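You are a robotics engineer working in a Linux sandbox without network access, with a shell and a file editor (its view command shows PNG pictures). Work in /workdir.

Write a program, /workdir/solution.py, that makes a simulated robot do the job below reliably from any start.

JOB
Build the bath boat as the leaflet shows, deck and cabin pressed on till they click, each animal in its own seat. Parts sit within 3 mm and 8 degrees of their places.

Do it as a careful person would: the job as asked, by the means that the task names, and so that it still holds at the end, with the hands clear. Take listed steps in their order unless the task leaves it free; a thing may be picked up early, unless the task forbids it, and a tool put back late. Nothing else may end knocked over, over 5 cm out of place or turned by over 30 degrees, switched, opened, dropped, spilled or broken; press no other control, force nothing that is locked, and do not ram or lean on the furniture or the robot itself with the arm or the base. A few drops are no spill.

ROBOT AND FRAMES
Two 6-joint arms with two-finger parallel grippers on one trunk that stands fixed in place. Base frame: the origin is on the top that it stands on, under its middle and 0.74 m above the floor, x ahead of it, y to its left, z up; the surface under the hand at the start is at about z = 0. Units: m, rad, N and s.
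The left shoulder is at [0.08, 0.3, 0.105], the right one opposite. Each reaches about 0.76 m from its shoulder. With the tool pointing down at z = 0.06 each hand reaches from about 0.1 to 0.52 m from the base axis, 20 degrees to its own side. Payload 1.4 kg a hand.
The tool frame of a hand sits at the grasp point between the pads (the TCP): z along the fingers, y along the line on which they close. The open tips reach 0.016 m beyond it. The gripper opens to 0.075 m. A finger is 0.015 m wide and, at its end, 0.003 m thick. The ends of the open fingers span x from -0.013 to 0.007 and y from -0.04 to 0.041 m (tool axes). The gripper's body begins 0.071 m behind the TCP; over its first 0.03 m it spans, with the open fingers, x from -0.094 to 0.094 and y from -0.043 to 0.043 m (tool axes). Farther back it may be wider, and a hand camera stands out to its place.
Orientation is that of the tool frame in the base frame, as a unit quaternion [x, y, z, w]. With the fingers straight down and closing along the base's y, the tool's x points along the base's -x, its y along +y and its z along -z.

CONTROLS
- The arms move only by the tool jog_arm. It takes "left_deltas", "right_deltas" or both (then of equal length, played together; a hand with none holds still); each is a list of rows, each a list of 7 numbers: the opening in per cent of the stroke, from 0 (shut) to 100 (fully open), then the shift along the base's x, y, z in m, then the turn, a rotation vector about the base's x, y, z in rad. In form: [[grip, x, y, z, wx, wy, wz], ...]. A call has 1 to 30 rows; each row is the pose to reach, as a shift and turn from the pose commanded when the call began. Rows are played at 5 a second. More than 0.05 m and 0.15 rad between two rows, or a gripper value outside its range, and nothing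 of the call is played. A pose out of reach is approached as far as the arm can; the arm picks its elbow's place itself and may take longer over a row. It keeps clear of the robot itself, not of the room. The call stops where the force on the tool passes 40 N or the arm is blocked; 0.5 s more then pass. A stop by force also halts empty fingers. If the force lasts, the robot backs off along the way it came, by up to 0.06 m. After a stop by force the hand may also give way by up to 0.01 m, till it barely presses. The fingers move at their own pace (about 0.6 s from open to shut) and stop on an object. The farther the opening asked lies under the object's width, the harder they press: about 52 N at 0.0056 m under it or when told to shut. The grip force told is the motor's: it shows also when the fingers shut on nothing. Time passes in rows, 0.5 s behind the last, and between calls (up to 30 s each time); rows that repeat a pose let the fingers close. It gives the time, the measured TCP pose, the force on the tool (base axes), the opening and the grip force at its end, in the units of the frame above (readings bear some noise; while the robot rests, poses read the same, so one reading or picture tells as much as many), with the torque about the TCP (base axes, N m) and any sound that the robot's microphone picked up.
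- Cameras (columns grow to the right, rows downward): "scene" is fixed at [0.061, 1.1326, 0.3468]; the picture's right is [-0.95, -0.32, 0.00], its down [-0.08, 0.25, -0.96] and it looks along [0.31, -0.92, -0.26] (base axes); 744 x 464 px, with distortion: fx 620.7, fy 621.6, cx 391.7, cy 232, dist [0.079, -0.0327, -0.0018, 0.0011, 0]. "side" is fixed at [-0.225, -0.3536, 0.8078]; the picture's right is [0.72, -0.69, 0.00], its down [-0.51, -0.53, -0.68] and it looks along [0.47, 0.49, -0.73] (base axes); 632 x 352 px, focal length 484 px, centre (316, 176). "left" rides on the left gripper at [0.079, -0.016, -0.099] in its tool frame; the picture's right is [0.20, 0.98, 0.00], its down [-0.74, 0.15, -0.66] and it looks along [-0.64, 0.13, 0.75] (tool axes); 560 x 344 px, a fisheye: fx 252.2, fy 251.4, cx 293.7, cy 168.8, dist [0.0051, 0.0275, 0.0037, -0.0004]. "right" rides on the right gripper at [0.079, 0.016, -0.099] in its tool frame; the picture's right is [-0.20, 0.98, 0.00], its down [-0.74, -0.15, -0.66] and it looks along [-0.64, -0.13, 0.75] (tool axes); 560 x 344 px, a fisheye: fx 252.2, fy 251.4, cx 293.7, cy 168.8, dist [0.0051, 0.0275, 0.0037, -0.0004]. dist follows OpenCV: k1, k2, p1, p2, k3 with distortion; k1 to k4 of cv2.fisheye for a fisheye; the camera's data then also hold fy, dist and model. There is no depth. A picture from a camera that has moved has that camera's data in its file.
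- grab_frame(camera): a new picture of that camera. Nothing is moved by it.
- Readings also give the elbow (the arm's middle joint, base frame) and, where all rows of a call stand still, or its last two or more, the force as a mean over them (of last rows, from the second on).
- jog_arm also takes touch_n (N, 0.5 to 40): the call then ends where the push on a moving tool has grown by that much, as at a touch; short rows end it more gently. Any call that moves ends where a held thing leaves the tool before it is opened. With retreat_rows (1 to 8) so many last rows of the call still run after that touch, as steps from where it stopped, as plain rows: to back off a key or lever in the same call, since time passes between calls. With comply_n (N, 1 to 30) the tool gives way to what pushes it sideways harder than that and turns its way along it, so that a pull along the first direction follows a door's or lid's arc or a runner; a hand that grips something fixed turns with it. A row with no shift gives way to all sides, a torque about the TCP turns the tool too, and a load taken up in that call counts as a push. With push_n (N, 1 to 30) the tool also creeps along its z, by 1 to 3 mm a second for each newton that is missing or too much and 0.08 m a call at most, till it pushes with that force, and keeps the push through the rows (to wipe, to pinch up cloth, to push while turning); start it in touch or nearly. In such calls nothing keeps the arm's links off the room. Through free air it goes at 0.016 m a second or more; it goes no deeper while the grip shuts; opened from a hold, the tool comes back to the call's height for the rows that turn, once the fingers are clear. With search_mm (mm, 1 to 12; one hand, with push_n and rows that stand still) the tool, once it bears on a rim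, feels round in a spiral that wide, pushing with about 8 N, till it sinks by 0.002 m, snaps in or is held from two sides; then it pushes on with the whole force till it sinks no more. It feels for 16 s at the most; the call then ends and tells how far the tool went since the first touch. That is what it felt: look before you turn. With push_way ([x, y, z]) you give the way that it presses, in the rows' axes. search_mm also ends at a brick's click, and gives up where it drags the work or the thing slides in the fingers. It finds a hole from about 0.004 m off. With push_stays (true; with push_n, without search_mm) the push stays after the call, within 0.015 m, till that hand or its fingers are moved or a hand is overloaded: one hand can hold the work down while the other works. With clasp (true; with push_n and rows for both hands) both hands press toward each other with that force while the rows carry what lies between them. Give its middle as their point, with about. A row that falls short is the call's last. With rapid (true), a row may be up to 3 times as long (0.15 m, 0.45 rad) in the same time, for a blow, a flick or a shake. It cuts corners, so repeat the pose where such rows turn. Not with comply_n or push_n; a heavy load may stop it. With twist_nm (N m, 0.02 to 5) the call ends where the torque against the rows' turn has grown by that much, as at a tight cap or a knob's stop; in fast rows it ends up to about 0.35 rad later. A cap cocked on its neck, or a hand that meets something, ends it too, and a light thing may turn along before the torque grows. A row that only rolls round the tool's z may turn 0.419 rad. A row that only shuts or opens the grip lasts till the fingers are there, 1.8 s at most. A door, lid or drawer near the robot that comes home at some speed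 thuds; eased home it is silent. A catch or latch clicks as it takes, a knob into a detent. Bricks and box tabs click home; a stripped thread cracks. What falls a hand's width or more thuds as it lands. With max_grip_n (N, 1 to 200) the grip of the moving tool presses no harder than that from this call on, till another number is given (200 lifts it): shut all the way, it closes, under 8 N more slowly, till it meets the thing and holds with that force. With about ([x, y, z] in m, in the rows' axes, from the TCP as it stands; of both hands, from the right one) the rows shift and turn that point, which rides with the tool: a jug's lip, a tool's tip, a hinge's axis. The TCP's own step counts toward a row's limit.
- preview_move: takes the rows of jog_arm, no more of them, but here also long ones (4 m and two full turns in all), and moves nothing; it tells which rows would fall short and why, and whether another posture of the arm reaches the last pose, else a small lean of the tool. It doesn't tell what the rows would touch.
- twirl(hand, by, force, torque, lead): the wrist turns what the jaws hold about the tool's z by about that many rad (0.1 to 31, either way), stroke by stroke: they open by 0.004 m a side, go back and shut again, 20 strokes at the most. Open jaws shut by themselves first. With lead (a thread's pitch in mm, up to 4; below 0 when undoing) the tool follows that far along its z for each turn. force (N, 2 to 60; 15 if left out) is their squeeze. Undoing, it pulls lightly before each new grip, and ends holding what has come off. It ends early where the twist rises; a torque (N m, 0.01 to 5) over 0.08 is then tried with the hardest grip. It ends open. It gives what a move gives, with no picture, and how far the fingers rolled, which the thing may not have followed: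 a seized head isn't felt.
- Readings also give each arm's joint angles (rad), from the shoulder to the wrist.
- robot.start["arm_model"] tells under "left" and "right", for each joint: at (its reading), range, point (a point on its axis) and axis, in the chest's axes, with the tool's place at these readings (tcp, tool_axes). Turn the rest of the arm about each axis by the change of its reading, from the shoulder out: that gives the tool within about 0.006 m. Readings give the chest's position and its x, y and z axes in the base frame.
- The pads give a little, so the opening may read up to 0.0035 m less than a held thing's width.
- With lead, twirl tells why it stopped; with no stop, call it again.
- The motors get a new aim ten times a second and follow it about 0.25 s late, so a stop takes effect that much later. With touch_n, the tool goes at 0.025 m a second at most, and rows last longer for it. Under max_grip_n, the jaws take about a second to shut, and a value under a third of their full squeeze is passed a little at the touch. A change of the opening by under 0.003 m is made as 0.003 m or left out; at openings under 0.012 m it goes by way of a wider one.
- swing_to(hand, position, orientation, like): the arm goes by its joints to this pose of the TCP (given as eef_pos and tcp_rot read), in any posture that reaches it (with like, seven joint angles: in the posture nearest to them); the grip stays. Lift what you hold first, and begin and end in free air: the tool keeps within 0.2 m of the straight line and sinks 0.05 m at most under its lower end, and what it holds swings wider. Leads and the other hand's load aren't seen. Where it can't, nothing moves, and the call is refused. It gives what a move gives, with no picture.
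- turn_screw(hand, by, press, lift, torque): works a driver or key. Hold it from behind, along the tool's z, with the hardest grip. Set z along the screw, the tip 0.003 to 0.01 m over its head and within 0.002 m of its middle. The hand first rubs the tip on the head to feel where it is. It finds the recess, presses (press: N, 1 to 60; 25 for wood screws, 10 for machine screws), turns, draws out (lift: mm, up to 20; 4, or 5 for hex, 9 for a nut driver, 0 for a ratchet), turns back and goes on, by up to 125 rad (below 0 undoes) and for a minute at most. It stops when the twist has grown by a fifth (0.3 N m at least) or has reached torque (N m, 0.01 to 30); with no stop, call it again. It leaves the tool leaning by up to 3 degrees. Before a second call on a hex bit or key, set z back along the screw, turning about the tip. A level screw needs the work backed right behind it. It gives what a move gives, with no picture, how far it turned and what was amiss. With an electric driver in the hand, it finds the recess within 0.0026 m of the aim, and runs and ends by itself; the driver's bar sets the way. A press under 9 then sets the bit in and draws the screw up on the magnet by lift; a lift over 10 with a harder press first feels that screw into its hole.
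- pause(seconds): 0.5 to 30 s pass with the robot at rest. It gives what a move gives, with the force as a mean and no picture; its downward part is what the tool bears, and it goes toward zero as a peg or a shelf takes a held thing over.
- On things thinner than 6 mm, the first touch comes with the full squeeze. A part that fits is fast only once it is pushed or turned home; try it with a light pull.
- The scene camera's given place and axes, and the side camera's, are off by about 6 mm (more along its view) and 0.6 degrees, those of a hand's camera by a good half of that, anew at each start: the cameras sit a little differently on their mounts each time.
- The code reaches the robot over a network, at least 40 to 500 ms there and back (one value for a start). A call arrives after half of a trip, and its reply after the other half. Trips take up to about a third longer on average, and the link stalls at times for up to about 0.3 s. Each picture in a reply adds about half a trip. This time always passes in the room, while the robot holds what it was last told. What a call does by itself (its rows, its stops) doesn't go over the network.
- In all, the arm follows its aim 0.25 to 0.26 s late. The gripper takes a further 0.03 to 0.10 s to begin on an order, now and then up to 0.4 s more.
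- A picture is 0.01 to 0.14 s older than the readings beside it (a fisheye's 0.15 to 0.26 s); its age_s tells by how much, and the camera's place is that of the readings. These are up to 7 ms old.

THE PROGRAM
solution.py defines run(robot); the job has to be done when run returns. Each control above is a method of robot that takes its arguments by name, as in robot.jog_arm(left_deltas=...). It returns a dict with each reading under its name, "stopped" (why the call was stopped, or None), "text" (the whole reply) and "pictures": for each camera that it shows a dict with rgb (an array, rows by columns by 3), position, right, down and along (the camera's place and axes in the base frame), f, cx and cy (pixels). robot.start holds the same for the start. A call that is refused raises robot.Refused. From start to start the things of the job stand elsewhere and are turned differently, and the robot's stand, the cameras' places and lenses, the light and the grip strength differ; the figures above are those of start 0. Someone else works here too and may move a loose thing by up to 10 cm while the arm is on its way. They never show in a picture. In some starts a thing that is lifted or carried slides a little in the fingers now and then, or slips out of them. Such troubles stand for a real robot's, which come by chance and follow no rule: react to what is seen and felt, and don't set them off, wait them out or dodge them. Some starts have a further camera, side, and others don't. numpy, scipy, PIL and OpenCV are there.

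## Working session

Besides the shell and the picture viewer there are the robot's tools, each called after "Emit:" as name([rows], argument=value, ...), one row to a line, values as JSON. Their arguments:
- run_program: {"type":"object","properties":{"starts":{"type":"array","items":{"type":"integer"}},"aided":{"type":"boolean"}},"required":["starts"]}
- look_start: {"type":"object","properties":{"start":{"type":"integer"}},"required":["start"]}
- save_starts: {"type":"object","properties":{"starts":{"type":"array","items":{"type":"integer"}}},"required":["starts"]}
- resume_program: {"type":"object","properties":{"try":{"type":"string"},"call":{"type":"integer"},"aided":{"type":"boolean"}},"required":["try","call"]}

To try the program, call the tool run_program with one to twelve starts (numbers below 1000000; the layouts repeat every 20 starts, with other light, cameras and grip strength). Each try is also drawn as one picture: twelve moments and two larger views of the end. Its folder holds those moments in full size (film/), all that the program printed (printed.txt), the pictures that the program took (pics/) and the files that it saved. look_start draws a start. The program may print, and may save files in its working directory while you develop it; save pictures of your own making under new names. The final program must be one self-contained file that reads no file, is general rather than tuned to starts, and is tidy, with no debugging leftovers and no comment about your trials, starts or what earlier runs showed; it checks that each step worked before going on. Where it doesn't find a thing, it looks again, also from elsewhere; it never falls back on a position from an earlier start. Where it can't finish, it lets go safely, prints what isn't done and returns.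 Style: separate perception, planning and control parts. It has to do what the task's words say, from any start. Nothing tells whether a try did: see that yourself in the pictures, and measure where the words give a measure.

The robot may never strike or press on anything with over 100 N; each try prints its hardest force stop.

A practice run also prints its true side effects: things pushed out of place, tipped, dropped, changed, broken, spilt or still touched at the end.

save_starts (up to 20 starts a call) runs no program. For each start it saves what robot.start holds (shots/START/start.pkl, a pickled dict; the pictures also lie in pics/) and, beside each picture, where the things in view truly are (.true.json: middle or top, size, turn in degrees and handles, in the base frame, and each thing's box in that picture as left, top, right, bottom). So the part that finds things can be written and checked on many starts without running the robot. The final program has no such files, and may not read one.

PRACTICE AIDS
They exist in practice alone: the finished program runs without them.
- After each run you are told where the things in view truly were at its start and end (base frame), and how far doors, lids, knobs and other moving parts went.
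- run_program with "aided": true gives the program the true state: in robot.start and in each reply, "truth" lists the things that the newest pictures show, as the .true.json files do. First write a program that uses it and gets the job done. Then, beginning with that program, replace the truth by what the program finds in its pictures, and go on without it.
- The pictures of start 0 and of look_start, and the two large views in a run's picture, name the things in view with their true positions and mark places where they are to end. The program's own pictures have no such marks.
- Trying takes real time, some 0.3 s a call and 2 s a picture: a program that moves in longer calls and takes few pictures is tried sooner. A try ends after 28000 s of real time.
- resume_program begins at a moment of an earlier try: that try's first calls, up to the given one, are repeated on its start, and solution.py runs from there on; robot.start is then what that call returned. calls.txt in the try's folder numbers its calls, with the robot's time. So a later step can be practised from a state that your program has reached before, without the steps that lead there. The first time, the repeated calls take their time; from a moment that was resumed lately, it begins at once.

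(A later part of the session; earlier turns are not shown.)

```bash
cd /workdir/src; cat 40_room.py 42_grasps.py 44_hops.py
```

```text
# ======================================================================================
# Planning: clearance and paths
# ======================================================================================


def probes_on(mesh, spacing, margin, chosen=lambda points: slice(None)):
    """Small balls (x, y, z, radius) that cover a mesh. Spacing and margin are in mm."""
    points = mesh.skin(spacing * MM / 2)
    points = points[chosen(points)]
    first = np.unique((points / (spacing * MM)).round() + 0.0, axis=0, return_index=True)[1]
    return np.c_[points[first], np.full(len(first), margin * MM)]


def beads(start, end, radius):
    count = int(norm(np.subtract(end, start)) / radius) + 2
    return np.c_[np.linspace(start, end, count), np.full(count, radius)] * MM


LINK_PROBES = {2: beads((0, 0, 60), (0, 0, 264), 58),
               3: np.r_[beads((0, 0, 10), (20, 0, 50), 62), beads((70, 0, 60), (245, 0, 60), 52)],
               4: np.r_[beads((0, 0, 0), (0, 0, -70), 54), beads((40, 0, -74), (85, 0, -74), 50)]}
FINGER_PROBES = [np.r_[probes_on(mesh, 3, 0, lambda points: points[:, 2] > 0),
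                       probes_on(mesh, 6, 1, lambda points: np.abs(points[:, 2] + 0.013) < 0.013),
                       probes_on(mesh, 11, 3, lambda points: points[:, 2] < -0.026)] for mesh in FINGERS]
PALM_PROBES = probes_on(PALM, 22, 7)
TALLEST_PART = 0.075
TIGHT, AMPLE = 1 * MM, 4 * MM  # the least gap that a hand may leave, and one that is enough
JOINT_PACE = np.array([0.4, 0.4, 0.3, 0.2, 0.17, 0.08])  # about how far (m) each joint moves the hand


def finger_probes(width):
    return np.concatenate([probes + [0, sign * width / 2, 0, 0] for probes, sign in zip(FINGER_PROBES, BOTH)])


def camera_probes(sign):
    return beads((-10, -16 * sign, -112), (87, -16 * sign, -108), 19)


@functools.lru_cache(32)
def load_probes(mesh):
    return probes_on(mesh, 3 + mesh.radius / MM / 15, 1)


def gaps_to(mesh, frame, points, radii, within=0.03):
    """For each set of balls, the least gap to a body, which may have a frame for each set."""
    centre = carry(frame, mesh.middle[None])
    near = norm(points - centre) < mesh.radius + radii + within
    gaps = np.full(near.shape, within)
    if near.any():
        back = invert(frame)
        local = carry(back, points[near]) if frame.ndim == 2 else carry(back, points)[near]
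        gaps[near] = mesh.distance(local) - np.broadcast_to(radii, near.shape)[near]
    return np.minimum(gaps.min(-1), within)


def guarded(gaps, margin):
    """Gaps less a margin, into which they may reach at a cost: within it they count for little."""
    return np.maximum(gaps - margin, np.minimum((gaps - margin / 5) / (0.8 * margin / AMPLE + 1), AMPLE))


class Room:
    """What one arm has to keep clear of, with its fingers open by `width` and perhaps a load."""

    def __init__(self, world, arm, width, load=None, without=()):
        self.arm, self.table = arm, world.table
        self.hand = np.r_[finger_probes(width), PALM_PROBES, camera_probes(arm.sign)]
        if load is not None:
            mesh, in_tool = load
            self.hand = np.r_[self.hand, np.c_[carry(in_tool, load_probes(mesh)[:, :3]), load_probes(mesh)[:, 3]]]
        self.bodies = [(thing.mesh, thing.frame, 0.025 * (thing is world.leaflet))
                       for thing in world.things if thing not in without and thing.root.parent is not arm]
        self.bodies += [(guess.mesh, guess.frame, 0.005) for guess in world.guesses if guess.evidence > 0.8
                        and all(norm(guess.frame[:2, 3] - thing.frame[:2, 3]) > 0.03 for thing in world.things)]
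        self.bodies += [(POST, np.eye(4), 0.015)]
        for other in world.arms.values():
            if other in without:
                self.bodies += [(SHOULDER_SPACE, other.links[0], 0.015)] * (other is not arm)
            elif other is not arm:
                self.avoid(other.links)

    @classmethod
    def as_it_is(cls, world, arm):
        return cls(world, arm, arm.width, arm.held and (world.whole_mesh(arm.held), arm.held.local))

    def avoid(self, links):
        """Keep clear of the other arm with its links at these frames."""
        self.bodies += [(mesh, frame, 0.025) for mesh, frame in zip(LINKS, links)] + [(HAND_SPACE, links[6], 0.015)]

    def clearance(self, joints):
        """The least gap, up to 3 cm, between the arm and all else for each row of joint readings."""
        return np.concatenate([self._clearance(joints[k:k + 200]) for k in range(0, len(joints), 200)] or [[]])

    def _clearance(self, joints):
        links = self.arm.links_at(joints)
        hand = carry(links[:, 6], self.hand[:, :3])
        points = np.concatenate([hand] + [carry(links[:, k], probes[:, :3])
                                          for k, probes in LINK_PROBES.items()], 1)
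        radii = np.concatenate([self.hand, *LINK_PROBES.values()])[:, 3]
        gaps = [np.min(points[..., 2] - radii, 1), guarded(np.min(self.table.before_wall(points) - radii, 1), 0.02)]
        low, high = points.min((0, 1)) - 0.12, points.max((0, 1)) + 0.12
        for mesh, frame, margin in self.bodies:
            middle = carry(frame, mesh.middle)
            if norm(middle - np.clip(middle, low, high)) < mesh.radius:
                gaps.append(guarded(gaps_to(mesh, frame, points, radii, 0.03 + margin), margin))
        front = self.hand[:, 2] > -0.13
        gaps += [gaps_to(LINKS[k], links[:, k], hand[:, front], self.hand[front, 3]) for k in range(4)]
        return np.min(gaps, 0)

    def heights(self, joints):
        tools = self.arm.links_at(joints)[:, 6]
        return np.min(tools[:, 2, :3] @ self.hand[:, :3].T, 1) + tools[:, 2, 3]

    def way_out(self, tool, way, gap):
        """How far the tool has to go one way from a pose to have that much room, or the most."""
        distances = np.arange(0, 0.09, 0.003)
        joints = self.arm.joints_for(pose(tool[:3, :3], tool[:3, 3] + np.outer(distances, way)))
        gaps = self.clearance(joints[np.logical_and.accumulate(np.isfinite(joints[:, 0]))])
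        return distances[np.argmax(np.minimum(gaps, gap))] if len(gaps) else 0.0

    def route(self, start, goal, floor, margin):
        """Waypoints of a short path that keeps away from things and soon gets above `floor`, or None."""
        ends = np.array([start, goal])
        gaps, heights = np.minimum(self.clearance(ends), margin), self.heights(ends) - 0.01
        if gaps[1] < -1 * MM:
            return None
        gaps -= np.clip(0.4 * np.abs(gaps), 0.6 * MM, 3 * MM)

        def passable(joints):
            away = norm((joints[:, None] - ends) * JOINT_PACE)
            return ((self.heights(joints) > np.minimum(floor, np.min(heights + 0.4 * away, 1)))
                    & (self.clearance(joints) > np.minimum(margin, np.min(gaps + 0.15 * away, 1))))

        nodes = np.r_[ends, detours(start, goal)]
        nodes = nodes[passable(nodes)]
        lengths = norm((nodes[:, None] - nodes) * JOINT_PACE) + 0.01
        checked = np.zeros(lengths.shape, bool)
        for _ in range(400):
            before = dijkstra(lengths, indices=1, return_predecessors=True)[1]
            if before[0] < 0:
                return None
            path = [0]
            while path[-1] != 1:
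                path.append(before[path[-1]])
            leg = next((leg for leg in zip(path, path[1:]) if not checked[leg]), None)
            if leg is None:
                return nodes[path]
            checked[leg] = checked[leg[::-1]] = True
            if not passable(np.linspace(*nodes[list(leg)], int(lengths[leg] / 0.01) + 2)).all():
                lengths[leg] = lengths[leg[::-1]] = 0
        return None


def detours(start, goal, count=70):
    """Postures to go by: along the straight way, but raised, drawn in or turned."""
    share = np.clip(RANDOM.uniform(-0.5, 1.5, (count, 1)), 0, 1)
    size = np.linspace(0.1, 1, count)[:, None]
    raised = RANDOM.random((count, 1)) * [0, -0.5, -0.5, 0.7, 0, 0]
    drawn_in = RANDOM.random((count, 1)) ** 2 * [0, -1, 1, 0, 0, 0]
    turned = RANDOM.standard_normal((count, 6)) * [0.15, 0, 0, 0.25, 0.2, 0.5] * size
    return np.clip(start + share * (goal - start) + size * (raised + drawn_in + turned), SAFE_LOW, SAFE_HIGH)
# ======================================================================================
# Planning: grasps
# ======================================================================================


@dataclasses.dataclass
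class Pinch:
    """Two opposite faces of a part that the pads can hold. Lengths are in mm."""

    at: tuple  # the point between the pads
    width: float
    ways: tuple  # the headings (degrees) of the line along which the fingers may close
    depths: tuple  # how far the fingertips may go past that point, the best first
    cost: float = 0.0
    seats: bool = True  # whether it is fit to put the part into its seat


ACROSS, ALONG, ANY_WAY = (90, 270), (0, 180), tuple(range(0, 360, 15))
ANIMAL_PINCHES = [Pinch((0, 0, 15), 23.6, ANY_WAY, (5, 2)), Pinch((0, 0, 35.7), 24.1, ANY_WAY, (7,), 1.5)]
FUNNEL_PINCHES = [Pinch((0, 0, 29), 18.5, ANY_WAY, (10, 5)), Pinch((0, 0, 16), 17.5, ANY_WAY, (5,), 0.3)]
PINCHES = {
    "hull": [Pinch((9.1, 0, 8), 24.5, ACROSS, (2.5,)), Pinch((9.1, 0, 8), 50, ALONG, (2.5,), 0.3)],
    "ballast": [Pinch((0, 0, 11), 17, ACROSS, (3, 1), 0.1), Pinch((0, 0, 11), 43.2, ALONG, (3, 1), 0.4)],
    "wheel": [Pinch((0, 0, 37), 42, ACROSS, (6, 3))]
    + [Pinch((0, s * 31, 22.5), 11.8, ALONG, (6,), 1.0) for s in BOTH],
    "deck": [Pinch((-22, 0, 15), 39.4, (90,), (4, 3)), Pinch((-22, 0, 15), 39.4, (270,), (4, 3), 1.5),
             Pinch((-38.2, 0, 15), 51.6, ALONG, (4, 3), 0.4)]
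    + [Pinch((x, y, 13), 30.6, ANY_WAY, (2.5,), 1.2 + x / 50, False) for x, y in SEATS.values()],
    "hood": [Pinch((0, y, 9), 51.8, ALONG, (6, 3), abs(y) / 30) for y in (0, -20, 20, -35, 35)],
    "cabin": [Pinch((0, 0, 24), 47.8, ACROSS, (8, 3)), Pinch((0, 0, 24), 59.8, ALONG, (8, 3), 0.2)],
    "roof": [Pinch((x, 0, 8.7), 53.6, ACROSS, (5,), abs(x) / 20) for x in (0, -20, 20)]
    + [Pinch((0, y, 8.7), 67.8, ALONG, (5,), 0.6 + abs(y) / 20) for y in (0, -15, 15)]
    + [Pinch((s * 22.1, 0, 18), 9.6, ANY_WAY, (5, 2), 1.5) for s in BOTH],
    "aft funnel": FUNNEL_PINCHES,
    "fore funnel": FUNNEL_PINCHES,
    "mast": [Pinch((0, 0, 8), 17.6, ANY_WAY, (4,)), Pinch((0, 0, 43), 6.8, ANY_WAY, (6,), 0.2),
             Pinch((0, 0, 28), 6.8, ANY_WAY, (6,), 0.2)],
    "lifebuoy": [Pinch((0, 0, 5), 31.6, ANY_WAY, (3, 1.5, 0))],
    "lion": ANIMAL_PINCHES,
    "giraffe": ANIMAL_PINCHES[:1] + [Pinch((0, 0, 57.6), 24.1, ANY_WAY, (7,), 1.5)],
    "fox": ANIMAL_PINCHES,
}
LEANS = [*range(-180, 180, 10), -65, -55, -45, 45, 55]  # degrees about the line of closing
PICK_SLACK, RELEASE_SLACK = 0.011, 0.005  # how much wider than a part the fingers open


def in_fingers_way(points, width):
    """Which points, in the tool's frame, the fingers would sweep over as they close to `width`."""
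    x, y, z = np.moveaxis(points / MM, -1, 0)
    levels, *columns = np.transpose(FINGER_SECTIONS)
    front, back, inner, outer, _ = (np.interp(z, levels, column) for column in columns)
    aside, margin = np.abs(y) - width / MM / 2, np.clip(0.2 * (levels[-1] - z) - 1, 0, 4)
    return ((z < levels[-1]) & (x > back - margin) & (x < front + margin)
            & (aside > inner + 2) & (aside < outer + PICK_SLACK / MM / 2 + margin))


class Grasps:
    """All the ways to hold a part: tool poses in its frame, with their widths and costs.

    Grasps that the part's symmetry makes alike share a family. A grasp's depth is how far the
    fingers reach past the part's near end.
    """

    def __init__(self, design):
        self.pinches = PINCHES[design.name]
        tools, widths, costs, kinds = [], [], [], []
        for number, pinch in enumerate(self.pinches):
            period = 360 if any(pinch.at[:2]) else 360 // (design.turns or 360)
            for way, lean, depth in itertools.product(pinch.ways, LEANS, pinch.depths):
                turn = rot_z((way - 90) * DEG) @ rot_y(lean * DEG) @ DOWN
                lowest = min(turn[2, 2] * depth - 6 * abs(turn[2, 0]), -depth)
                at = (pinch.at - UP * (lowest + depth)) * MM
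                tools.append(pose(turn, at) @ shift(z=depth * MM - FINGER_TIP))
                widths.append(pinch.width * MM)
                costs.append(pinch.cost + 0.06 * (pinch.depths[0] - depth))
                kinds.append((number, lean, depth, way % period))
        tools, widths = np.array(tools), np.array(widths)
        skin = probes_on(design.mesh, 2.5, 0)[:, :3]
        fitting = design.mesh.distance(carry(tools, PALM_PROBES[:, :3])).min(1) > 0
        for k in np.flatnonzero(fitting):
            fitting[k] = not in_fingers_way(carry(invert(tools[k]), skin), widths[k]).any()
        self.tools, self.widths, self.costs = tools[fitting], widths[fitting], np.array(costs)[fitting]
        self.kinds = np.array(kinds)[fitting]
        self.families = np.unique(self.kinds, axis=0, return_inverse=True)[1].ravel()
        points = carry(invert(self.tools), load_probes(design.mesh)[:, :3])
        ahead = (np.abs(points[..., 0] + 0.005) < 0.03) & (np.abs(points[..., 1]) < self.widths[:, None] / 2 + 0.02)
        self.depths = FINGER_TIP - np.where(ahead, points[..., 2], 0.01).min(1)

    def clear_table(self, frame):
        """Which grasps keep the hand above the table while the part has this pose."""
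        tools, probes = frame @ self.tools, np.r_[finger_probes(self.widths.min()), PALM_PROBES, camera_probes(0)]
        return np.min(tools[:, 2, :3] @ probes[:, :3].T - probes[:, 3], 1) + tools[:, 2, 3] > TIGHT

    def shared(self, costs):
        """For each grasp, the least cost in its family."""
        least = np.full(self.families.max() + 1, np.inf)
        np.minimum.at(least, self.families, costs)
        return least[self.families]

    def pinch_of(self, index):
        return self.pinches[int(self.kinds[index, 0])]

    def gaps_from(self, tool):
        """How unlike a tool pose each grasp is; a centimetre counts as much as 0.2 rad."""
        return norm(difference(self.tools, tool) * [20, 20, 20, 1, 1, 1])


grasps_of = functools.cache(Grasps)
# ======================================================================================
# Planning: how a part gets to its seat
# ======================================================================================

LIFT = 0.012  # how far a part is raised from the table, or stays above its entry, in transit
STANDOFF = 0.012  # how far from a part the fingertips wait
HOP_COST = 2.0


def seat_of(world, part):
    return world.parts[part.design.base].frame @ shift(*np.array(part.design.seat) * MM)


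def seat_error(world, part):
    """The step from a part's seat to the part, in the seat's axes, its symmetry allowed for."""
    local, turns = invert(seat_of(world, part)) @ part.frame, part.design.turns
    yaw = wrap(heading(local) * turns) / turns if turns else 0
    return difference(local, pose(rot_z(heading(local) - yaw)))


def sits_well(world, part):
    """Whether a part is at its seat, as far as it can be told."""
    error = seat_error(world, part)
    doubt = np.diag(world.belief.doubt(part.jacobian_against(part.parent)))
    return (norm(error[:3]) < 2.2 * MM + math.sqrt(doubt[:3].max()) / 2
            and norm(error[3:]) < 5 * DEG + math.sqrt(doubt[3:].max()))


def raised(frames, height):
    return shift(z=height) @ frames


def backed(tools, distance):
    return pose(tools[..., :3, :3], tools[..., :3, 3] - tools[..., :3, 2] * np.asarray(distance)[..., None])


def strain(joints):
    """How awkward postures are; infinite for those that are out of bounds."""
    room = np.minimum(joints - SAFE_LOW, SAFE_HIGH - joints)
    cost = np.sum(np.maximum(1 - room / [0.3, 0.3, 0.35, 0.1, 0.4, 0.3], 0) ** 2, -1)
    cost += 0.05 * joints[..., 5] ** 2 + 0.3 * (joints[..., 4] - np.pi / 2) ** 2
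    return np.where(np.all(room > 0, -1), cost, np.inf)


class Station:
    """A place where a part is picked up or put down, and what each grasp would cost there.

    It may also be a stack of places at which the part lies in the same way.
    """

    def __init__(self, world, part, frame, lift=LIFT, slack=PICK_SLACK, care=1.0):
        self.world, self.part, self.frame = world, part, frame
        self.lift, self.slack, self.care = lift, slack, care
        self.grasps = grasps_of(part.design)
        self.usable = self.grasps.clear_table(frame.reshape(-1, 4, 4)[0])
        self.gone, self.added = [part], []  # things to think away, and bodies to think there

    def postures(self, arm, chosen):
        """The joints at the grasp, at the lift and at the standoff."""
        tools = self.frame[..., None, :, :] @ self.grasps.tools[chosen]
        standoffs = self.grasps.depths[chosen] + 2 * STANDOFF
        return arm.joints_for(np.array([tools, raised(tools, self.lift), backed(tools, standoffs)]))

    def reach_costs(self, arm, chosen):
        upward = (self.frame[..., None, 2:3, :3] @ self.grasps.tools[chosen, :3, 2:3])[..., 0, 0]
        costs = strain(self.postures(arm, chosen)).max(0) + 2.5 * self.care * (1 + upward)
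        return np.where(self.usable[chosen], costs, np.inf)

    def costs(self, arm, chosen=None):
        """The cost of every grasp, or of the chosen ones, with all that stands around."""
        costs = np.full(len(self.grasps.tools), np.inf)
        chosen = np.flatnonzero(self.usable) if chosen is None else chosen
        costs[chosen] = self.reach_costs(arm, chosen)
        for width in np.unique(self.grasps.widths[np.isfinite(costs)]):
            same = np.flatnonzero(np.isfinite(costs) & (self.grasps.widths == width))
            shut, wide = (self._room(arm, min(width + slack, STROKE)) for slack in (-1 * MM, self.slack))
            grasp, lift, standoff = self.postures(arm, same)
            gaps = np.ones(len(same))
            for room, postures in ((wide, grasp), (shut, grasp), (wide, standoff), (shut, lift)):
                left = gaps > TIGHT
                gaps[left] = np.minimum(gaps[left], room.clearance(postures[left]))
            costs[same] += np.where(gaps > TIGHT, 3 * np.maximum(1 - gaps / AMPLE, 0) ** 2, np.inf)
        return costs

    def least_cost(self):
        return min(np.min(self.costs(arm) + self.grasps.costs) for arm in self.world.arms.values())

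    def _room(self, arm, width):
        room = Room(self.world, arm, width, without=[*self.gone, *self.world.arms.values()])
        room.bodies += self.added
        return room


def seat_station(world, part):
    station = Station(world, part, seat_of(world, part), part.design.entry * MM + 2 * LIFT, RELEASE_SLACK,
                      care=6.0 if part.design.clicks else 2.0)
    station.usable &= [station.grasps.pinch_of(k).seats for k in range(len(station.usable))]
    return station


@dataclasses.dataclass
class Hop:
    """One pick and place. The two grasps differ by a turn of the part that changes nothing."""

    part: Thing
    arm: ArmModel
    pick: int
    place: int
    site: np.ndarray  # where the part is put on the table, or None for its seat
    cost: float


def cheapest(hops):
    return min((hop for hop in hops if hop is not None and np.isfinite(hop.cost)), key=lambda hop: hop.cost, default=None)


def best_hop(part, arm, pick_costs, place_costs, site=None):
    grasps = grasps_of(part.design)
    totals = pick_costs + grasps.shared(place_costs) + grasps.costs
    pick = np.argmin(totals)
    place = np.argmin(np.where(grasps.families == grasps.families[pick], place_costs, np.inf))
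    return Hop(part, arm, pick, place, site, totals[pick])


def free_sites(world, part, rest, spacing=0.025):
    """Poses on the table, lying as in `rest`, that leave room around a part, and how cramped each is."""
    x, y = np.meshgrid(np.arange(-0.1, 0.7, spacing), np.arange(-0.7, 0.7, spacing))
    spots = np.c_[x.ravel(), y.ravel(), np.zeros(x.size)]
    spots = spots[world.table.surely_inside(spots, world.things) > 0.01]
    turns = np.arange(0, 360 // (part.design.turns or 360) if rest[2, 2] > 0.97 else 360, 15) * DEG
    sites = pose(rot_z(turns), spots[:, None]).reshape(-1, 4, 4) @ rest
    probes = load_probes(part.mesh)[:, :3]
    outline = probes[np.unique((carry(rest, probes)[:, :2] / 0.016).round() + 0.0, axis=0, return_index=True)[1]]
    points = carry(sites, outline)[..., :2]
    gaps = world.table.surely_inside(points, world.things).min(1) + 0.055
    room = np.full(len(sites), 0.07)
    bodies = [(thing.mesh, thing.frame, thing.root.name in ("hull", "leaflet"))
              for thing in world.things if thing.root is not part]
    bodies += [(LINKS[0], arm.links[0], False) for arm in world.arms.values()] + [(POST, np.eye(4), True)]
    for tall in (False, True):
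        taken = np.concatenate([carry(frame, load_probes(mesh)[:, :3]) for mesh, frame, kind in bodies if kind == tall])
        left = gaps > 0.022
        apart = cKDTree(taken[taken[:, 2] < 0.15, :2]).query(points[left], distance_upper_bound=0.12)[0].min(1)
        gaps[left], room[left] = np.minimum(gaps[left], apart), np.minimum(room[left], apart / (1 + 0.6 * tall))
    return sites[gaps > 0.022], 3 * (1 - room[gaps > 0.022] / 0.07) ** 2


def kindred(grasps, costs, most=30):
    """The grasps of the families that cost least, and of a sample of the others."""
    order = np.argsort(costs + grasps.costs)[:np.isfinite(costs).sum()]
    families = list(dict.fromkeys(grasps.families[order]))
    families = families[:most // 2] + families[most // 2::max(2 * len(families) // most, 1)]
    return np.flatnonzero(np.isin(grasps.families, families))


def pick_costs(world, part):
    """For each arm, what each grasp costs as the part stands; in a hand, only its grasp counts."""
    if not part.held:
        return {arm: Station(world, part, part.frame).costs(arm) + part.dislike for arm in world.arms.values()}
    gaps = grasps_of(part.design).gaps_from(invert(part.local))
    return {arm: np.where((gaps == gaps.min()) & (arm is part.parent), 0, np.inf) for arm in world.arms.values()}


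def plan_hop(world, part):
    """The next hop on the cheapest way to a part's seat, straight or by way of the table."""
    grasps, arms = grasps_of(part.design), world.arms.values()
    picks = pick_costs(world, part)
    seats = {arm: seat_station(world, part).costs(arm) + part.dislike for arm in arms}
    straight = cheapest(best_hop(part, arm, picks[arm], seats[arm]) for arm in arms)
    picking, seating = (min(np.min(costs[arm] + grasps.costs) for arm in arms) for costs in (picks, seats))
    if straight and straight.cost <= picking + seating + HOP_COST or picking + seating == np.inf:
        return straight
    roundabout = np.where(grasps.clear_table(np.eye(4)), seating + 3 * HOP_COST, np.inf)
    onward = {arm: np.minimum(seats[arm], roundabout) for arm in arms}
    rests = [np.eye(4)] + [part.rest] * bool(part.rest[2, 2] < 0.97)
    return cheapest([straight] + [hop_to_table(world, part, rest, picks, onward) for rest in rests])


def hop_to_table(world, part, rest, picks, onward):
    """The best hop to a site, given what each arm's grasps cost before it and after it."""
    sites, crowding = free_sites(world, part, rest)
    if len(sites) == 0:
        return None
    stations = Station(world, part, sites)
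    grasps, barred = stations.grasps, stations.grasps.shared(np.where(stations.usable, 0, np.inf))
    ends = [{arm: (costs, kindred(grasps, costs + barred)) for arm, costs in end.items()} for end in (picks, onward)]
    hopes, best = HOP_COST + crowding + sum(hopes_at(stations, end) for end in ends), None
    for _ in range(30):
        k = np.argmin(hopes)
        if hopes[k] >= (best.cost - 0.3 if best else np.inf):
            break
        station = Station(world, part, sites[k])
        there, further = (cheapest(best_hop(part, arm, costs, station.costs(arm, chosen), sites[k])
                                   for arm, (costs, chosen) in end.items()) for end in ends)
        if there and further:
            there.cost += further.cost + HOP_COST + crowding[k]
            best = cheapest([best, there])
        hopes += np.exp(-norm(difference(sites, sites[k]) * [30, 30, 30, 2, 2, 2]))
        hopes[k] = np.inf
    return best


def hopes_at(stations, end):
    """For a stack of sites, the least that a hop between each and one end can cost."""
    grasps, hopes = stations.grasps, np.full(len(stations.frame), np.inf)
    for arm, (costs, chosen) in end.items():
        for family in np.unique(grasps.families[chosen]):
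            members = np.flatnonzero(grasps.families == family)
            usable = members[stations.usable[members]]
            here = stations.reach_costs(arm, usable).min(1, initial=np.inf)
            hopes = np.minimum(hopes, here + np.min(costs[members] + grasps.costs[members]))
    return hopes


def plan_clearing(world, part):
    """A hop that takes a part to where there is room for it."""
    anyhow = dict.fromkeys(world.arms.values(), np.zeros(len(grasps_of(part.design).tools)))
    return hop_to_table(world, part, part.rest, pick_costs(world, part), anyhow)


def boxed_in(world, part):
    """Whether the growing boat will make a loose part much harder to pick up than it is now."""
    hull, earlier = world.parts["hull"], STEPS[1:STEPS.index(part.design)]
    if hull.mesh.distance(carry(invert(hull.frame), part.frame[:3, 3])) > 0.1:
        return False
    later = Station(world, part, part.frame)
    later.gone += [world.parts[design.name] for design in earlier]
    later.added += [(design.mesh, hull.frame @ nominal_frame(design), 0) for design in earlier]
    return later.least_cost() > Station(world, part, part.frame).least_cost() + HOP_COST


def hindrances(world, part):
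    """The loose parts near a part or its seat, the nearest first."""
    places = np.array([part.frame[:3, 3], seat_of(world, part)[:3, 3]])
    gaps = {other: other.mesh.distance(carry(invert(other.frame), places)).min()
            for other in world.parts.values() if other.loose and other.design.base and other is not part}
    return sorted((other for other in gaps if gaps[other] < 0.1), key=gaps.get)


def nominal_frame(design):
    """Where a part belongs, in the hull's frame."""
    if design.base is None:
        return np.eye(4)
    base = next(other for other in STEPS if other.name == design.base)
    return nominal_frame(base) @ shift(*np.array(design.seat) * MM)


def build_costs(world, berths):
    """Roughly what it would cost to build the boat, for each of a stack of hull poses."""
    total = np.zeros(len(berths))
    towers = [(POST, np.eye(4))] + [(SHOULDER_SPACE, arm.links[0]) for arm in world.arms.values()]
    towers += [(LEAFLET.mesh, world.leaflet.frame)] * world.leaflet.found
    for part in world.parts.values():
        if part.loose and part.design.base:
            grasps, seats = grasps_of(part.design), berths @ nominal_frame(part.design)
            pinch, lean, depth, way = grasps.kinds.T
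            plain = np.flatnonzero((grasps.costs < 0.45) & np.isin(lean, (-30, 0, 30)) & (way % 45 == 0)
                                   & (depth == [grasps.pinches[int(k)].depths[0] for k in pinch]))
            picks = {arm: np.full(len(grasps.costs), np.inf) for arm in world.arms.values()}
            for arm, costs in picks.items():
                costs[plain] = Station(world, part, part.frame).reach_costs(arm, plain)
            station = Station(world, part, seats, care=6.0 if part.design.clicks else 2.0)
            straight = hopes_at(station, {arm: (costs, plain) for arm, costs in picks.items()})
            seating = hopes_at(station, {arm: (np.zeros(len(costs)), plain) for arm, costs in picks.items()})
            picking = min(3, *(costs.min() for costs in picks.values()))
            total += np.minimum(np.minimum(straight, picking + HOP_COST + seating), 15)
            apart = world.parts["hull"].mesh.distance(carry(invert(berths), part.frame[None, :3, 3]))[:, 0]
            total += HOP_COST * np.clip(2 - (apart - part.mesh.radius / 2) / 0.03, 0, 1)
            for mesh, frame in towers:
                total += 40 * (0.14 - gaps_to(mesh, frame, seats[:, None, :3, 3] + 0.06 * UP, 0, 0.14))
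    return total


def plan_berth(world, hull):
    """A hop that takes the hull to where the boat is clearly easier to build, or None."""
    grasps, picks = grasps_of(hull.design), pick_costs(world, hull)
    sites, crowding = free_sites(world, hull, np.eye(4))
    if len(sites) == 0:
        return None
    end = {arm: (costs, kindred(grasps, costs)) for arm, costs in picks.items()}
    moving = hopes_at(Station(world, hull, sites), end) + crowding
    fair = RANDOM.permutation(np.flatnonzero(np.isfinite(moving)))[:900]
    totals = build_costs(world, np.r_[hull.frame[None], sites[fair]])
    staying, totals = np.inf if hull.held else totals[0], totals[1:] + moving[fair]
    note("berth", round(staying, 1), len(fair), np.sort(totals)[:3].round(1))
    for k in fair[np.argsort(totals)[:min(20, np.sum(totals < staying - 2 * HOP_COST))]]:
        station = Station(world, hull, sites[k])
        hop = cheapest(best_hop(hull, arm, costs, station.costs(arm, chosen), sites[k]) for arm, (costs, chosen) in end.items())
        if hop:
            return hop
    return None
```

```bash
cd /workdir/src; cat 35_detect.py 36_world.py
```

```text
# ======================================================================================
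# Perception: finding things that are not yet known
# ======================================================================================

WORK_RADIUS = 0.76


def lying(millimetres, degrees):
    """The covariance of a thing that is known to stand on the table."""
    return spread((millimetres, millimetres, 0.15), (0.1, 0.1, degrees))


def in_work_zone(points):
    aside = np.abs(points[..., 1]) - foot_of(1)[1, 3]
    return (np.hypot(points[..., 0] - foot_of(1)[0, 3], aside) < WORK_RADIUS) & (points[..., 0] > -0.25)


def ground_points(view, rays, height):
    """Where rays meet a level plane; far away if they don't."""
    eye = view.pose[:3, 3]
    return eye + rays * (np.maximum(eye[2] - height, 0) / np.maximum(-rays[..., 2], 1e-3))[..., None]


def largest_patch(mask):
    labels, count = ndimage.label(mask, np.ones((3, 3)))
    return labels == 1 + np.argmax(np.bincount(labels.ravel())[1:]) if count else mask


def propose(backdrop, mesh, rests, cells, count=300, weigh=lambda frames: 1):
    """The pose of a mesh, lying in one of its rests, that best accounts for a patch of the view."""
    count *= min(len(rests), 3)
    rays = RANDOM.choice(backdrop.rays[cells], count)
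    frames = pose(rot_z(RANDOM.uniform(0, 2 * np.pi, count))) @ rests[np.arange(count) % len(rests)]
    points = mesh.looks_from(mesh.middle - np.einsum("ki,kij->kj", rays, frames[:, :3, :3]))[0]
    anchors = carry(frames, points[np.arange(count), RANDOM.integers(INNER_POINTS, size=count), None])[:, 0]
    frames[:, :3, 3] += ground_points(backdrop.view, rays, anchors[:, 2]) - anchors
    reach = 2 + 0.2 * mesh.radius / MM
    return anneal(lambda tried: backdrop.scores(mesh, tried, -0.2) * weigh(tried), frames,
                  root(spread((reach, reach, 0), (0, 0, 25))), rounds=7, crowd=120)


def find_leaflet(view, bodies, camera_doubt):
    """The fit of a printed board that stands on the table and faces the robot, or None."""
    backdrop, mesh = Backdrop(view, bodies), LEAFLET.mesh
    cells = (view.gains(PRINT, backdrop.pixels) > 0.5) & ~backdrop.taken
    cells &= np.any([in_work_zone(ground_points(view, backdrop.rays, z)) for z in (0.02, 0.1, 0.2)], 0)
    strip = np.linspace((-0.115, -0.2, 0), (-0.115, 0.2, 0), 20)

    def standing(frames):
        votes = backdrop.table_votes(carry(frames, strip))
        facing = (np.sum(frames[:, :3, 0] * frames[:, :3, 3], 1) > 0.15) & in_work_zone(frames[:, :3, 3])
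        return facing * np.sum(votes > 0, 1) / (np.sum(votes != 0, 1) + 2)

    fits = []
    for _ in range(4 if cells.any() else 0):
        frame, score = propose(backdrop, mesh, mesh.rests[:1], cells, 2000, standing)
        if score > 0:
            prior = camera_doubt(frame[:3, 3]) + lying(15, 4)
            fits.append(Fit(view, bodies, mesh, frame, prior, frame, (10, 6, 3, 2)))
    return max((fit for fit in fits if fit.support > 0.15), key=lambda fit: fit.merit, default=None)


class Search:
    """Goes through the patches of a view that nothing accounts for, the largest first."""

    def __init__(self, backdrop, bodies, allowed, camera_doubt):
        self.backdrop, self.bodies, self.camera_doubt = backdrop, list(bodies), camera_doubt
        self.view = view = backdrop.view
        self.open = (allowed(ground_points(view, backdrop.rays, 0.02)) & view.shows(backdrop.pixels)
                     & (view.gains(TABLE, backdrop.pixels) < 0.5))

    def finds(self, wanted):
        """Yield a fit for each thing found; `wanted` gives the rests to try for each mesh."""
        masks = {mesh: np.any([self.view.gains(paint, self.backdrop.pixels) > 0.3
                               for paint in mesh.main_paints], 0) for mesh in wanted}
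        for _ in range(24):
            free = self.open & ~self.backdrop.taken
            patch = max((largest_patch(mask & free) for mask in masks.values()), key=np.sum)
            if patch.sum() < 4:
                return
            fit = self._explain(patch, {mesh: rests for mesh, rests in wanted.items()
                                        if np.sum(masks[mesh] & patch) > 0.3 * patch.sum()})
            if fit is None:
                self.open &= ~patch
            else:
                self.bodies.append((fit.mesh, fit.frame))
                self.backdrop.add(self.bodies[-1:])
                yield fit

    def _explain(self, patch, rivals):
        proposals = [(*propose(self.backdrop, mesh, rests, patch), mesh) for mesh, rests in rivals.items()]
        best = max(score for _, score, _ in proposals)
        fits = [self._refine(mesh, frame) for frame, score, mesh in proposals if score > max(0.7 * best, 12)]
        fits = [fit for fit in fits if fit.support > 0.28 and fit.fill > 0.1 and fit.on_table > 0.3]
        return max(fits, key=lambda fit: fit.merit, default=None)

    def _refine(self, mesh, frame):
        prior = self.camera_doubt(frame[:3, 3]) + lying(3, 10)
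        if frame[2, 2] < 0.99:
            prior = prior + spread((0, 0, 1), (8, 8, 0))
        return Fit(self.view, self.bodies, mesh, frame, prior, frame)


class TableMap:
    """Where the table has been seen, and from that where the wall behind the leaflet stands."""

    CELL = 0.01

    def __init__(self):
        x, y = np.meshgrid(np.arange(-0.5, 1.1, self.CELL), np.arange(-1.2, 1.2, self.CELL), indexing="ij")
        self.points = np.stack([x, y, np.zeros_like(x)], -1)
        self.votes = np.zeros(x.shape)
        self.known = np.array([(x, 0.33 * sign) for x in (0.03, 0.1) for sign in BOTH] + [(0, 0)])  # what it bears
        self.sides, self.wall = ConvexHull(self.known).equations, None

    def take_in(self, backdrop, leaflet):
        gap = self.points - backdrop.view.pose[:3, 3]
        self.votes += backdrop.table_votes(self.points) * np.minimum(-gap[..., 2] / norm(gap) ** 3, 5)
        top = largest_patch(ndimage.binary_opening(self.votes > 0.1, np.ones((3, 3))))
        self.sides = ConvexHull(np.r_[self.points[top][:, :2], self.known]).equations
        if leaflet.found:
            self._find_wall(leaflet.frame)

    def _find_wall(self, leaflet):
        points, votes = self.points[self.votes != 0], np.sign(self.votes[self.votes != 0])
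        offsets, best = np.arange(0.08, 0.2, 0.005), -np.inf
        for angle in np.arange(-10, 11) * DEG:
            normal = rot_z(heading(leaflet) + angle)[:, 0]
            behind = (points - leaflet[:3, 3]) @ normal
            near = np.abs(behind - 0.14) < 0.11
            beyond = behind[near] - offsets[:, None]
            scores = (-np.sign(beyond) * (np.abs(beyond) < 0.04)) @ votes[near] - 100 * offsets
            if scores.max() > best:
                best = scores.max()
                self.wall = np.r_[normal, -normal @ leaflet[:3, 3] - offsets[np.argmax(scores)]]

    def inside(self, points):
        """How far points lie within what looks like the table."""
        return -np.max(points[..., :2] @ self.sides[:, :2].T + self.sides[:, 2], -1)

    def surely_inside(self, points, things):
        """How far points lie within the ground between all that stands or stood on the table."""
        sides = ConvexHull(np.concatenate([self.known] + [thing.footprint for thing in things if thing.loose])).equations
        return -np.max(points[..., :2] @ sides[:, :2].T + sides[:, 2], -1)

    def before_wall(self, points):
        if self.wall is None:
            return np.ones(points.shape[:-1])
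        return -(points @ self.wall[:3] + self.wall[3])

# ======================================================================================
# Perception: the world as the cameras show it
# ======================================================================================


def joints_read(sign, angles, position):
    """The joints as read, sharpened by the finer reading of the tool's position."""
    joints = np.delete(angles, 2)
    frames = link_frames(sign, joints)
    moves = joint_twists(sign, frames)[:3]
    gap = position - frames[6, :3, 3]
    return joints + moves.T @ np.linalg.solve(moves @ moves.T + 0.02 * np.eye(3), gap)


def table_colour(view):
    """The bluest of the pale colours that cover much of the work zone."""
    pixels = np.stack(np.meshgrid(np.arange(0, view.width, 5), np.arange(0, view.height, 5)), -1)
    colours = cv2.blur(view.rgb, (5, 5))[::5, ::5]
    ground = ground_points(view, view.rays(pixels) @ view.pose[:3, :3].T, 0)
    colours = colours[view.shows(pixels) & in_work_zone(ground) & (colours.mean(-1) > 45)]
    tints = colour_features(colours / 128)[:, :2]
    blueness = tints[:, 1] - tints[:, 0]
    company = cKDTree(tints).query_ball_point(tints, 0.006, return_length=True) * (blueness < 0.2)
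    tint = tints[np.argmax(np.where(company > 0.25 * company.max(), blueness, -1))]
    for _ in range(8):
        alike = norm(tints - tint) < 0.012
        tint = tints[alike].mean(0)
    return colours[alike].mean(0) / colours[alike].mean() * np.percentile(colours[alike].mean(1), 60)


class Camera(Node):
    def __init__(self, belief, picture, arm=None):
        seen_from = View(picture).pose
        if arm is None:
            super().__init__(belief, None, seen_from, spread(8, 0.7))
        else:
            self.mount = invert(ideal_tool(arm.sign, arm.joints)) @ seen_from
            super().__init__(belief, arm, self.mount, spread(3.5, 0.35))
        self.white, self.pictures, self.view = None, 0, None

    def doubt_at(self, point):
        """How far off a thing at this point may seem, from the doubt about the camera alone."""
        return self.belief.doubt(lever(np.eye(3), point - self.frame[:3, 3]) @ self.jacobian())

    def develop(self, picture):
        self.view = view = View(picture)
        if self.parent is not None:
            arm = self.parent
            joints = ideal_joints(arm.sign, view.pose @ invert(self.mount))
            if np.all(np.abs(joints - arm.joints) < 0.1):
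                arm.read(joints, arm.drive)
        view.pose = self.frame
        if self.white is None:
            self.white = table_colour(view)
        view.colour = view.rgb / self.white
        self.pictures += 1
        return view


class Thing(Node):
    """A part: loose on the table, held by an arm, or sitting on another part."""

    def __init__(self, belief, design):
        super().__init__(belief, None, np.eye(4), spread(0, 0))
        self.design, self.name, self.mesh = design, design.name, design.mesh
        self.found = False
        self.touched = False  # whether a hand, or what it holds, may be moving it
        self.may_lie = False  # whether it is also looked for lying on its side
        self.dislike = 0.0  # for each grasp, how badly it and its like have done
        self.taken_from = np.eye(4)  # where it was last picked up
        self.denials = 0  # how many pictures in a row have spoken against it
        self.repeats = 0  # how many pictures have shown it sitting in the fingers as it does now
        self.forget_turns()

    def forget_turns(self):
        self.turn_votes = np.zeros(12 // (self.design.turns or 12))
        self.turn_views = np.zeros((1, 3))  # whence its turns were compared, scaled by sharpness

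    @property
    def root(self):
        return self.parent.root if isinstance(self.parent, Thing) else self

    @property
    def loose(self):
        return self.found and self.parent is None

    @property
    def held(self):
        return isinstance(self.parent, ArmModel)

    @property
    def seated(self):
        return isinstance(self.parent, Thing)

    @property
    def upright(self):
        return self.frame[2, 2] > 0.97

    @property
    def rest(self):
        """The way in which it lies, or last lay, as a pose on the table."""
        frame = self.taken_from if self.held else self.frame
        if frame[2, 2] > 0.97:
            return np.eye(4)
        return shift(*-frame[:2, 3], -carry(frame, self.mesh.corners)[:, 2].min()) @ frame

    @property
    def footprint(self):
        points = carry(self.frame, self.mesh.corners)
        return points[points[:, 2] < points[:, 2].min() + 3 * MM, :2]

    def play(self, millimetres, degrees):
        """The covariance of a chance movement, which keeps an upright thing on the table."""
        if self.held:
            arm = lever(self.parent.frame[:3, :3], self.frame[:3, 3] - self.parent.frame[:3, 3])
            return arm @ spread(millimetres * np.array([1, 0.1, 1]), degrees * np.array([0.3, 1.5, 0.3])) @ arm.T
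        if self.loose and not self.touched and self.frame[2, 2] > 0.999 and abs(self.frame[2, 3]) < 1 * MM:
            return spread((millimetres, millimetres, 0), (0, 0, degrees))
        return spread(millimetres, degrees)

    def lay(self, millimetres, degrees):
        """Take it that the thing has come to rest upright on the table."""
        self.hand_to(None, 0)
        kept = np.eye(len(self.belief.cov))[self.span] * np.array([[1, 1, 0, 0, 0, 1]]).T
        self.belief.restate(self.span, kept, lying(millimetres, degrees))
        self.local = pose(rot_z(heading(self.local)), self.local[:3, 3] * [1, 1, 0])
        self.touched = False

    def lose(self):
        self.hand_to(None, 0)
        self.found, self.touched, self.may_lie = False, False, True


@dataclasses.dataclass(eq=False)
class Guess:
    """Something that has been sighted, but not often or well enough to be relied on."""

    mesh: Mesh
    frame: np.ndarray
    evidence: float = 0.0
    best: float = 0.0


@functools.lru_cache(4)
def joined(members):
    """One mesh for several parts, given as pairs of a mesh and its flattened pose in the first."""
    def moved(kind):
        return [placed(solid, np.reshape(at, (4, 4))[:3, :3], np.reshape(at, (4, 4))[:3, 3] / MM)
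                for mesh, at in members for solid in getattr(mesh, kind)]
    return members[0][0] if len(members) == 1 else Mesh(moved("solids"), moved("vague"))


class World:
    """The arms, the cameras and the things, kept up to date from readings and pictures."""

    def __init__(self, start):
        self.belief = Belief()
        self.arms = {side: ArmModel(self.belief, side, self.joints_in(start, side), start[side + "_width"])
                     for side in SIDES}
        self.cameras = {name: Camera(self.belief, picture, self.arms.get(name))
                        for name, picture in start["pictures"].items()}
        self.parts = {design.name: Thing(self.belief, design) for design in STEPS}
        self.leaflet = Thing(self.belief, LEAFLET)
        self.table, self.guesses = TableMap(), []

    @staticmethod
    def joints_in(reply, side):
        return joints_read(SIDES[side], reply[side + "_joint angles"], reply[side + "_eef_pos"])

    def read(self, reply, commands):
        for side, arm in self.arms.items():
            joints = self.joints_in(reply, side)
            arm.read(joints, np.clip((commands[side] - joints) / 0.005, -1, 1))
            arm.width = reply[side + "_width"]

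    def other(self, arm):
        return next(other for other in self.arms.values() if other is not arm)

    @property
    def things(self):
        return [thing for thing in (self.leaflet, *self.parts.values()) if thing.root.found]

    @property
    def missing(self):
        return [part for part in self.parts.values() if not part.found]

    def group(self, root):
        return [root] + [part for part in self.parts.values() if part.root is root and part is not root]

    def whole_mesh(self, root):
        """The mesh of a part together with all that sits on it."""
        back = invert(root.frame)
        return joined(tuple((part.mesh, tuple((back @ part.frame).round(3).ravel() + 0.0))
                            for part in self.group(root)))

    def bodies(self, without=()):
        """Every known body as a mesh with its frame; leaving out an arm leaves out its fingers."""
        bodies = [(thing.mesh, thing.frame) for thing in self.things if thing not in without]
        for arm in self.arms.values():
            bodies += [*zip(LINKS, arm.links), (PALM, arm.frame)]
            bodies += [(mesh, arm.frame @ shift(y=sign * arm.width / 2))
                       for mesh, sign in zip(FINGERS, BOTH) if arm not in without]
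        return bodies + [(POST, np.eye(4))]

    def observe(self, name, picture):
        """Take in a picture. Returns the fit of each thing that it bears out."""
        look = Look(self, self.cameras[name], picture)
        self._forget_a_little(look.camera)
        if look.camera.pictures <= 8 and name in SIDES and self.arms[name].held is None:
            look.calibrate_mount()
        if not self.leaflet.found:
            look.find_leaflet()
        look.track()
        if self.missing:
            look.search()
        self.guesses = [guess for guess in self.guesses if guess.evidence > 0 and self.missing]
        return look

    def _forget_a_little(self, camera):
        """Keep the belief open to correction, most of all while it rests on few pictures."""
        share = 0.015 + 0.15 / camera.pictures
        if camera.parent is not None:
            span = camera.parent.span
            self.belief.cov[span, span] += np.diag(share * ArmModel.DOUBT) ** 2
        for part in self.parts.values():
            if part.loose:
                part.loosen(part.play(0.15 + 3 * share, 0.1 + 3 * share))


class Look:
    """The work on one picture."""

    def __init__(self, world, camera, picture):
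        self.world, self.camera, self.belief = world, camera, world.belief
        self.view = camera.develop(picture)
        self.fits = {}  # the things that the picture bears out
        self.denied = []  # the things that should show well, and don't
        self.rough = {}  # where things roughly show, in the camera's frame

    def calibrate_mount(self):
        """Find how a hand's camera sits, from the empty fingers that it shows."""
        arm = self.camera.parent
        jacobian = Node.jacobian_against(arm, self.camera)
        fit = Fit(self.view, self.world.bodies([arm]), gripper_mesh(round(arm.width, 4)), arm.frame,
                  self.belief.doubt(jacobian))
        if fit.support > 0.35:
            self._update(jacobian, fit)

    def find_leaflet(self):
        fit = find_leaflet(self.view, self.world.bodies(), self.camera.doubt_at)
        if fit is not None:
            self._adopt(self.world.leaflet, fit)

    def track(self):
        """Fit every known thing in view; give up those that are plainly no longer there."""
        world = self.world
        sizes = {thing: self._size(thing) for thing in world.things}
        seen = sorted((thing for thing in sizes if sizes[thing] > 70),
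                      key=lambda thing: (thing is world.leaflet, -sizes[thing]))
        self._align([thing for thing in seen if thing.root.loose and thing is not world.leaflet][:6])
        for root in dict.fromkeys(thing.root for thing in seen):
            members = [thing for thing in seen if thing.root is root]
            if self._follow(members[0]) or root is not world.leaflet and self._recover(root, members[0]):
                root.denials = 0
                for thing in members[1:]:
                    thing.denials = 0 if self._follow(thing) else thing.denials + (thing in self.denied)
            elif root.loose and not root.touched and root.denials > 2:
                root.lose()

    def _align(self, things):
        """If the camera's own pose is in doubt, first find roughly where all things show."""
        if len(things) > 1:
            first, prior = things[0], self._prior(things[0])
            if blur(self.view, first.mesh, first.frame, prior)[1] > 2:
                move = align(self.view, self.world.bodies(things),
                             [(thing.mesh, thing.frame) for thing in things], prior)
                self.rough = {thing: invert(self.view.pose) @ move @ thing.frame for thing in things}

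    def _size(self, thing):
        _, _, shown, size = sighting(self.view, self.world.bodies([thing]), thing.mesh, thing.frame)
        return size * (shown[:INNER_POINTS].mean() > 0.15)

    def _prior(self, thing):
        return self.belief.doubt(thing.jacobian_against(self.camera))

    def _update(self, jacobian, fit, weight=1.0):
        self.belief.update(jacobian, *(weight * term for term in fit.measurement()))
        self.view.pose = self.camera.frame

    def _follow(self, thing):
        """Fit a thing where it is believed to be."""
        others = self.world.bodies([thing])
        guess = self.view.pose @ self.rough[thing] if thing in self.rough else None
        fit = Fit(self.view, others, thing.mesh, thing.frame, self._prior(thing), guess)
        if guess is not None and not fit.good:
            fit = Fit(self.view, others, thing.mesh, thing.frame, fit.prior)
        if thing.root.held or thing.root.touched:
            fit = self._allow_for_shift(thing, fit)
        if fit.size > 250 and fit.fill > 0.1 and fit.shown > 0.5:
            fit = self._compare_turns(thing, fit)
        if fit.good:
            same_view = thing.parent is not None and thing.parent is self.camera.parent
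            thing.repeats = (thing.repeats + 1) * same_view
            self._update(thing.jacobian_against(self.camera), fit, max(thing.repeats, 1) ** -2.0)
            self.fits[thing] = fit
        elif fit.plain:
            self.denied.append(thing)
        return fit.good

    def _allow_for_shift(self, thing, fit):
        """Loosen a thing that is being handled if the picture says that it has shifted."""
        root = thing.root
        if any(other.root is root for other in self.fits):
            return fit
        play = root.play(2.5, min(4, 0.25 / root.mesh.radius))
        arm = lever(np.eye(3), thing.frame[:3, 3] - root.frame[:3, 3])
        wide = Fit(self.view, fit.others, thing.mesh, thing.frame, fit.prior + arm @ play @ arm.T,
                   fit.frame, (6, 3, 2))
        odds = wide.evidence(wide.prior) - wide.evidence(fit.prior)
        odds > 2 and note("shift", thing.name, round(odds, 1), round(fit.support, 2), round(wide.support, 2), show6(wide.step))
        if not wide.good or wide.support < fit.support - 0.02 or odds < (8 if root.held else 2):
            return fit
        root.loosen(play)
        root.repeats = 0
        return wide

    def _compare_turns(self, thing, fit):
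        """A small part's outline says little about the way it faces: let its paints decide."""
        eye = unit(carry(invert(thing.frame), self.view.pose[:3, 3])) * fit.scale
        if (thing.design.turns == ROUND or thing.mesh.radius > 0.05
                or np.max(thing.turn_views @ eye) > 0.85 * fit.scale ** 2):
            return fit
        axis = np.r_[0, 0, 0, thing.frame[:3, 2]]
        doubt = thing.play(1.5, 0) + np.outer(axis, axis) * (12 * DEG) ** 2
        turns = pose(rot_z(np.arange(len(thing.turn_votes)) * 30 * DEG))
        rivals = [Fit(self.view, fit.others, thing.mesh, frame, fit.prior + doubt, frame, (3, 2))
                  for frame in fit.frame @ turns]
        scores = np.array([rival.painted() + 0.5 * fit.size * rival.support for rival in rivals])
        thing.turn_votes += (scores - scores.max()) / (fit.size + 500)
        thing.turn_views = np.r_[thing.turn_views, [eye]]
        best = np.argmax(thing.turn_votes + 0.005 * np.eye(len(turns))[0])
        if best == 0 or not rivals[best].good:
            return fit
        note("turn", thing.name, best, thing.turn_votes.round(3))
        thing.local = thing.local @ turns[best]
        thing.turn_votes = np.roll(thing.turn_votes, -best)
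        thing.turn_views = thing.turn_views @ turns[best, :3, :3]
        thing.loosen(doubt)
        return Fit(self.view, fit.others, thing.mesh, thing.frame, self._prior(thing), rivals[best].frame)

    def _recover(self, root, largest):
        """Fit a thing, with all that sits on it, that has shifted a little."""
        play = root.play(6, min(12, 0.5 / root.mesh.radius))
        others, mesh = self.world.bodies(self.world.group(root)), self.world.whole_mesh(root)
        fit = Fit(self.view, others, mesh, root.frame, self._prior(root) + play)
        if not fit.good or fit.shown < 0.3 or fit.support < 0.35:
            if largest in self.denied and (fit.plain or largest is root):
                root.denials += 1 + (fit.size > 2000) + 2 * (fit.fill < 0)
            return False
        note("recovered", root.name, show6(fit.step))
        root.loosen(play)
        root.repeats = 0
        self._update(root.jacobian_against(self.camera), fit)
        self.fits[largest] = fit
        self.denied = [thing for thing in self.denied if thing is not largest]
        return True

    def search(self):
        """Look for the missing parts, and believe in those that have been sighted well enough."""
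        world = self.world
        bodies = world.bodies()
        backdrop = Backdrop(self.view, bodies)
        world.table.take_in(backdrop, world.leaflet)
        meshes = {part: world.whole_mesh(part) for part in world.parts.values() if part.parent is None}
        wanted = {mesh: mesh.rests[:None if part.may_lie and not part.found else 1]
                  for part, mesh in meshes.items()}
        search = Search(backdrop, bodies, lambda points: in_work_zone(points)
                        & (world.table.before_wall(points) > -0.02), self.camera.doubt_at)
        unsighted = list(world.guesses)
        for fit in search.finds(wanted):
            guess = self._note(fit)
            unsighted = [other for other in unsighted if other is not guess]
            part = next((part for part in world.missing if meshes.get(part) is fit.mesh), None)
            needed = 2.2 if STEEL in fit.mesh.main_paints else 1.2
            if part and self.camera.parent and guess.evidence > needed and fit.weight > 0.5:
                self._adopt(part, fit)
                world.guesses.remove(guess)
        for guess in unsighted:
            _, _, shown, size = sighting(self.view, bodies, guess.mesh, guess.frame)
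            guess.evidence -= (shown.mean() > 0.8) * min(size / 500, 1)

    def _note(self, fit):
        """Add a sighting to the guess that it agrees with, or to a new one."""
        def apart(guess):
            return norm(guess.frame[:3, 3] - fit.frame[:3, 3]) + (guess.mesh is not fit.mesh)

        guess = min(self.world.guesses, key=apart, default=None)
        if guess is None or apart(guess) > 0.045:
            guess = Guess(fit.mesh, fit.frame)
            self.world.guesses.append(guess)
        guess.evidence += fit.weight
        if fit.weight >= guess.best:
            guess.frame, guess.best = fit.frame, fit.weight
        return guess

    def _adopt(self, thing, fit):
        """Bring a newly found thing into the belief."""
        upright = fit.frame[2, 2] > 0.97
        frame = pose(rot_z(heading(fit.frame)), fit.frame[:3, 3] * [1, 1, 0]) if upright else fit.frame
        thing.put(None, frame, lying(30, 20) if upright else spread((30, 30, 1.5), 10))
        thing.found, thing.denials = True, 0
        thing.forget_turns()
        self.fits[thing] = Fit(self.view, self.world.bodies(self.world.group(thing)), fit.mesh, frame,
                               self._prior(thing), fit.frame, (3, 2))
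        self._update(thing.jacobian_against(self.camera), self.fits[thing])
```

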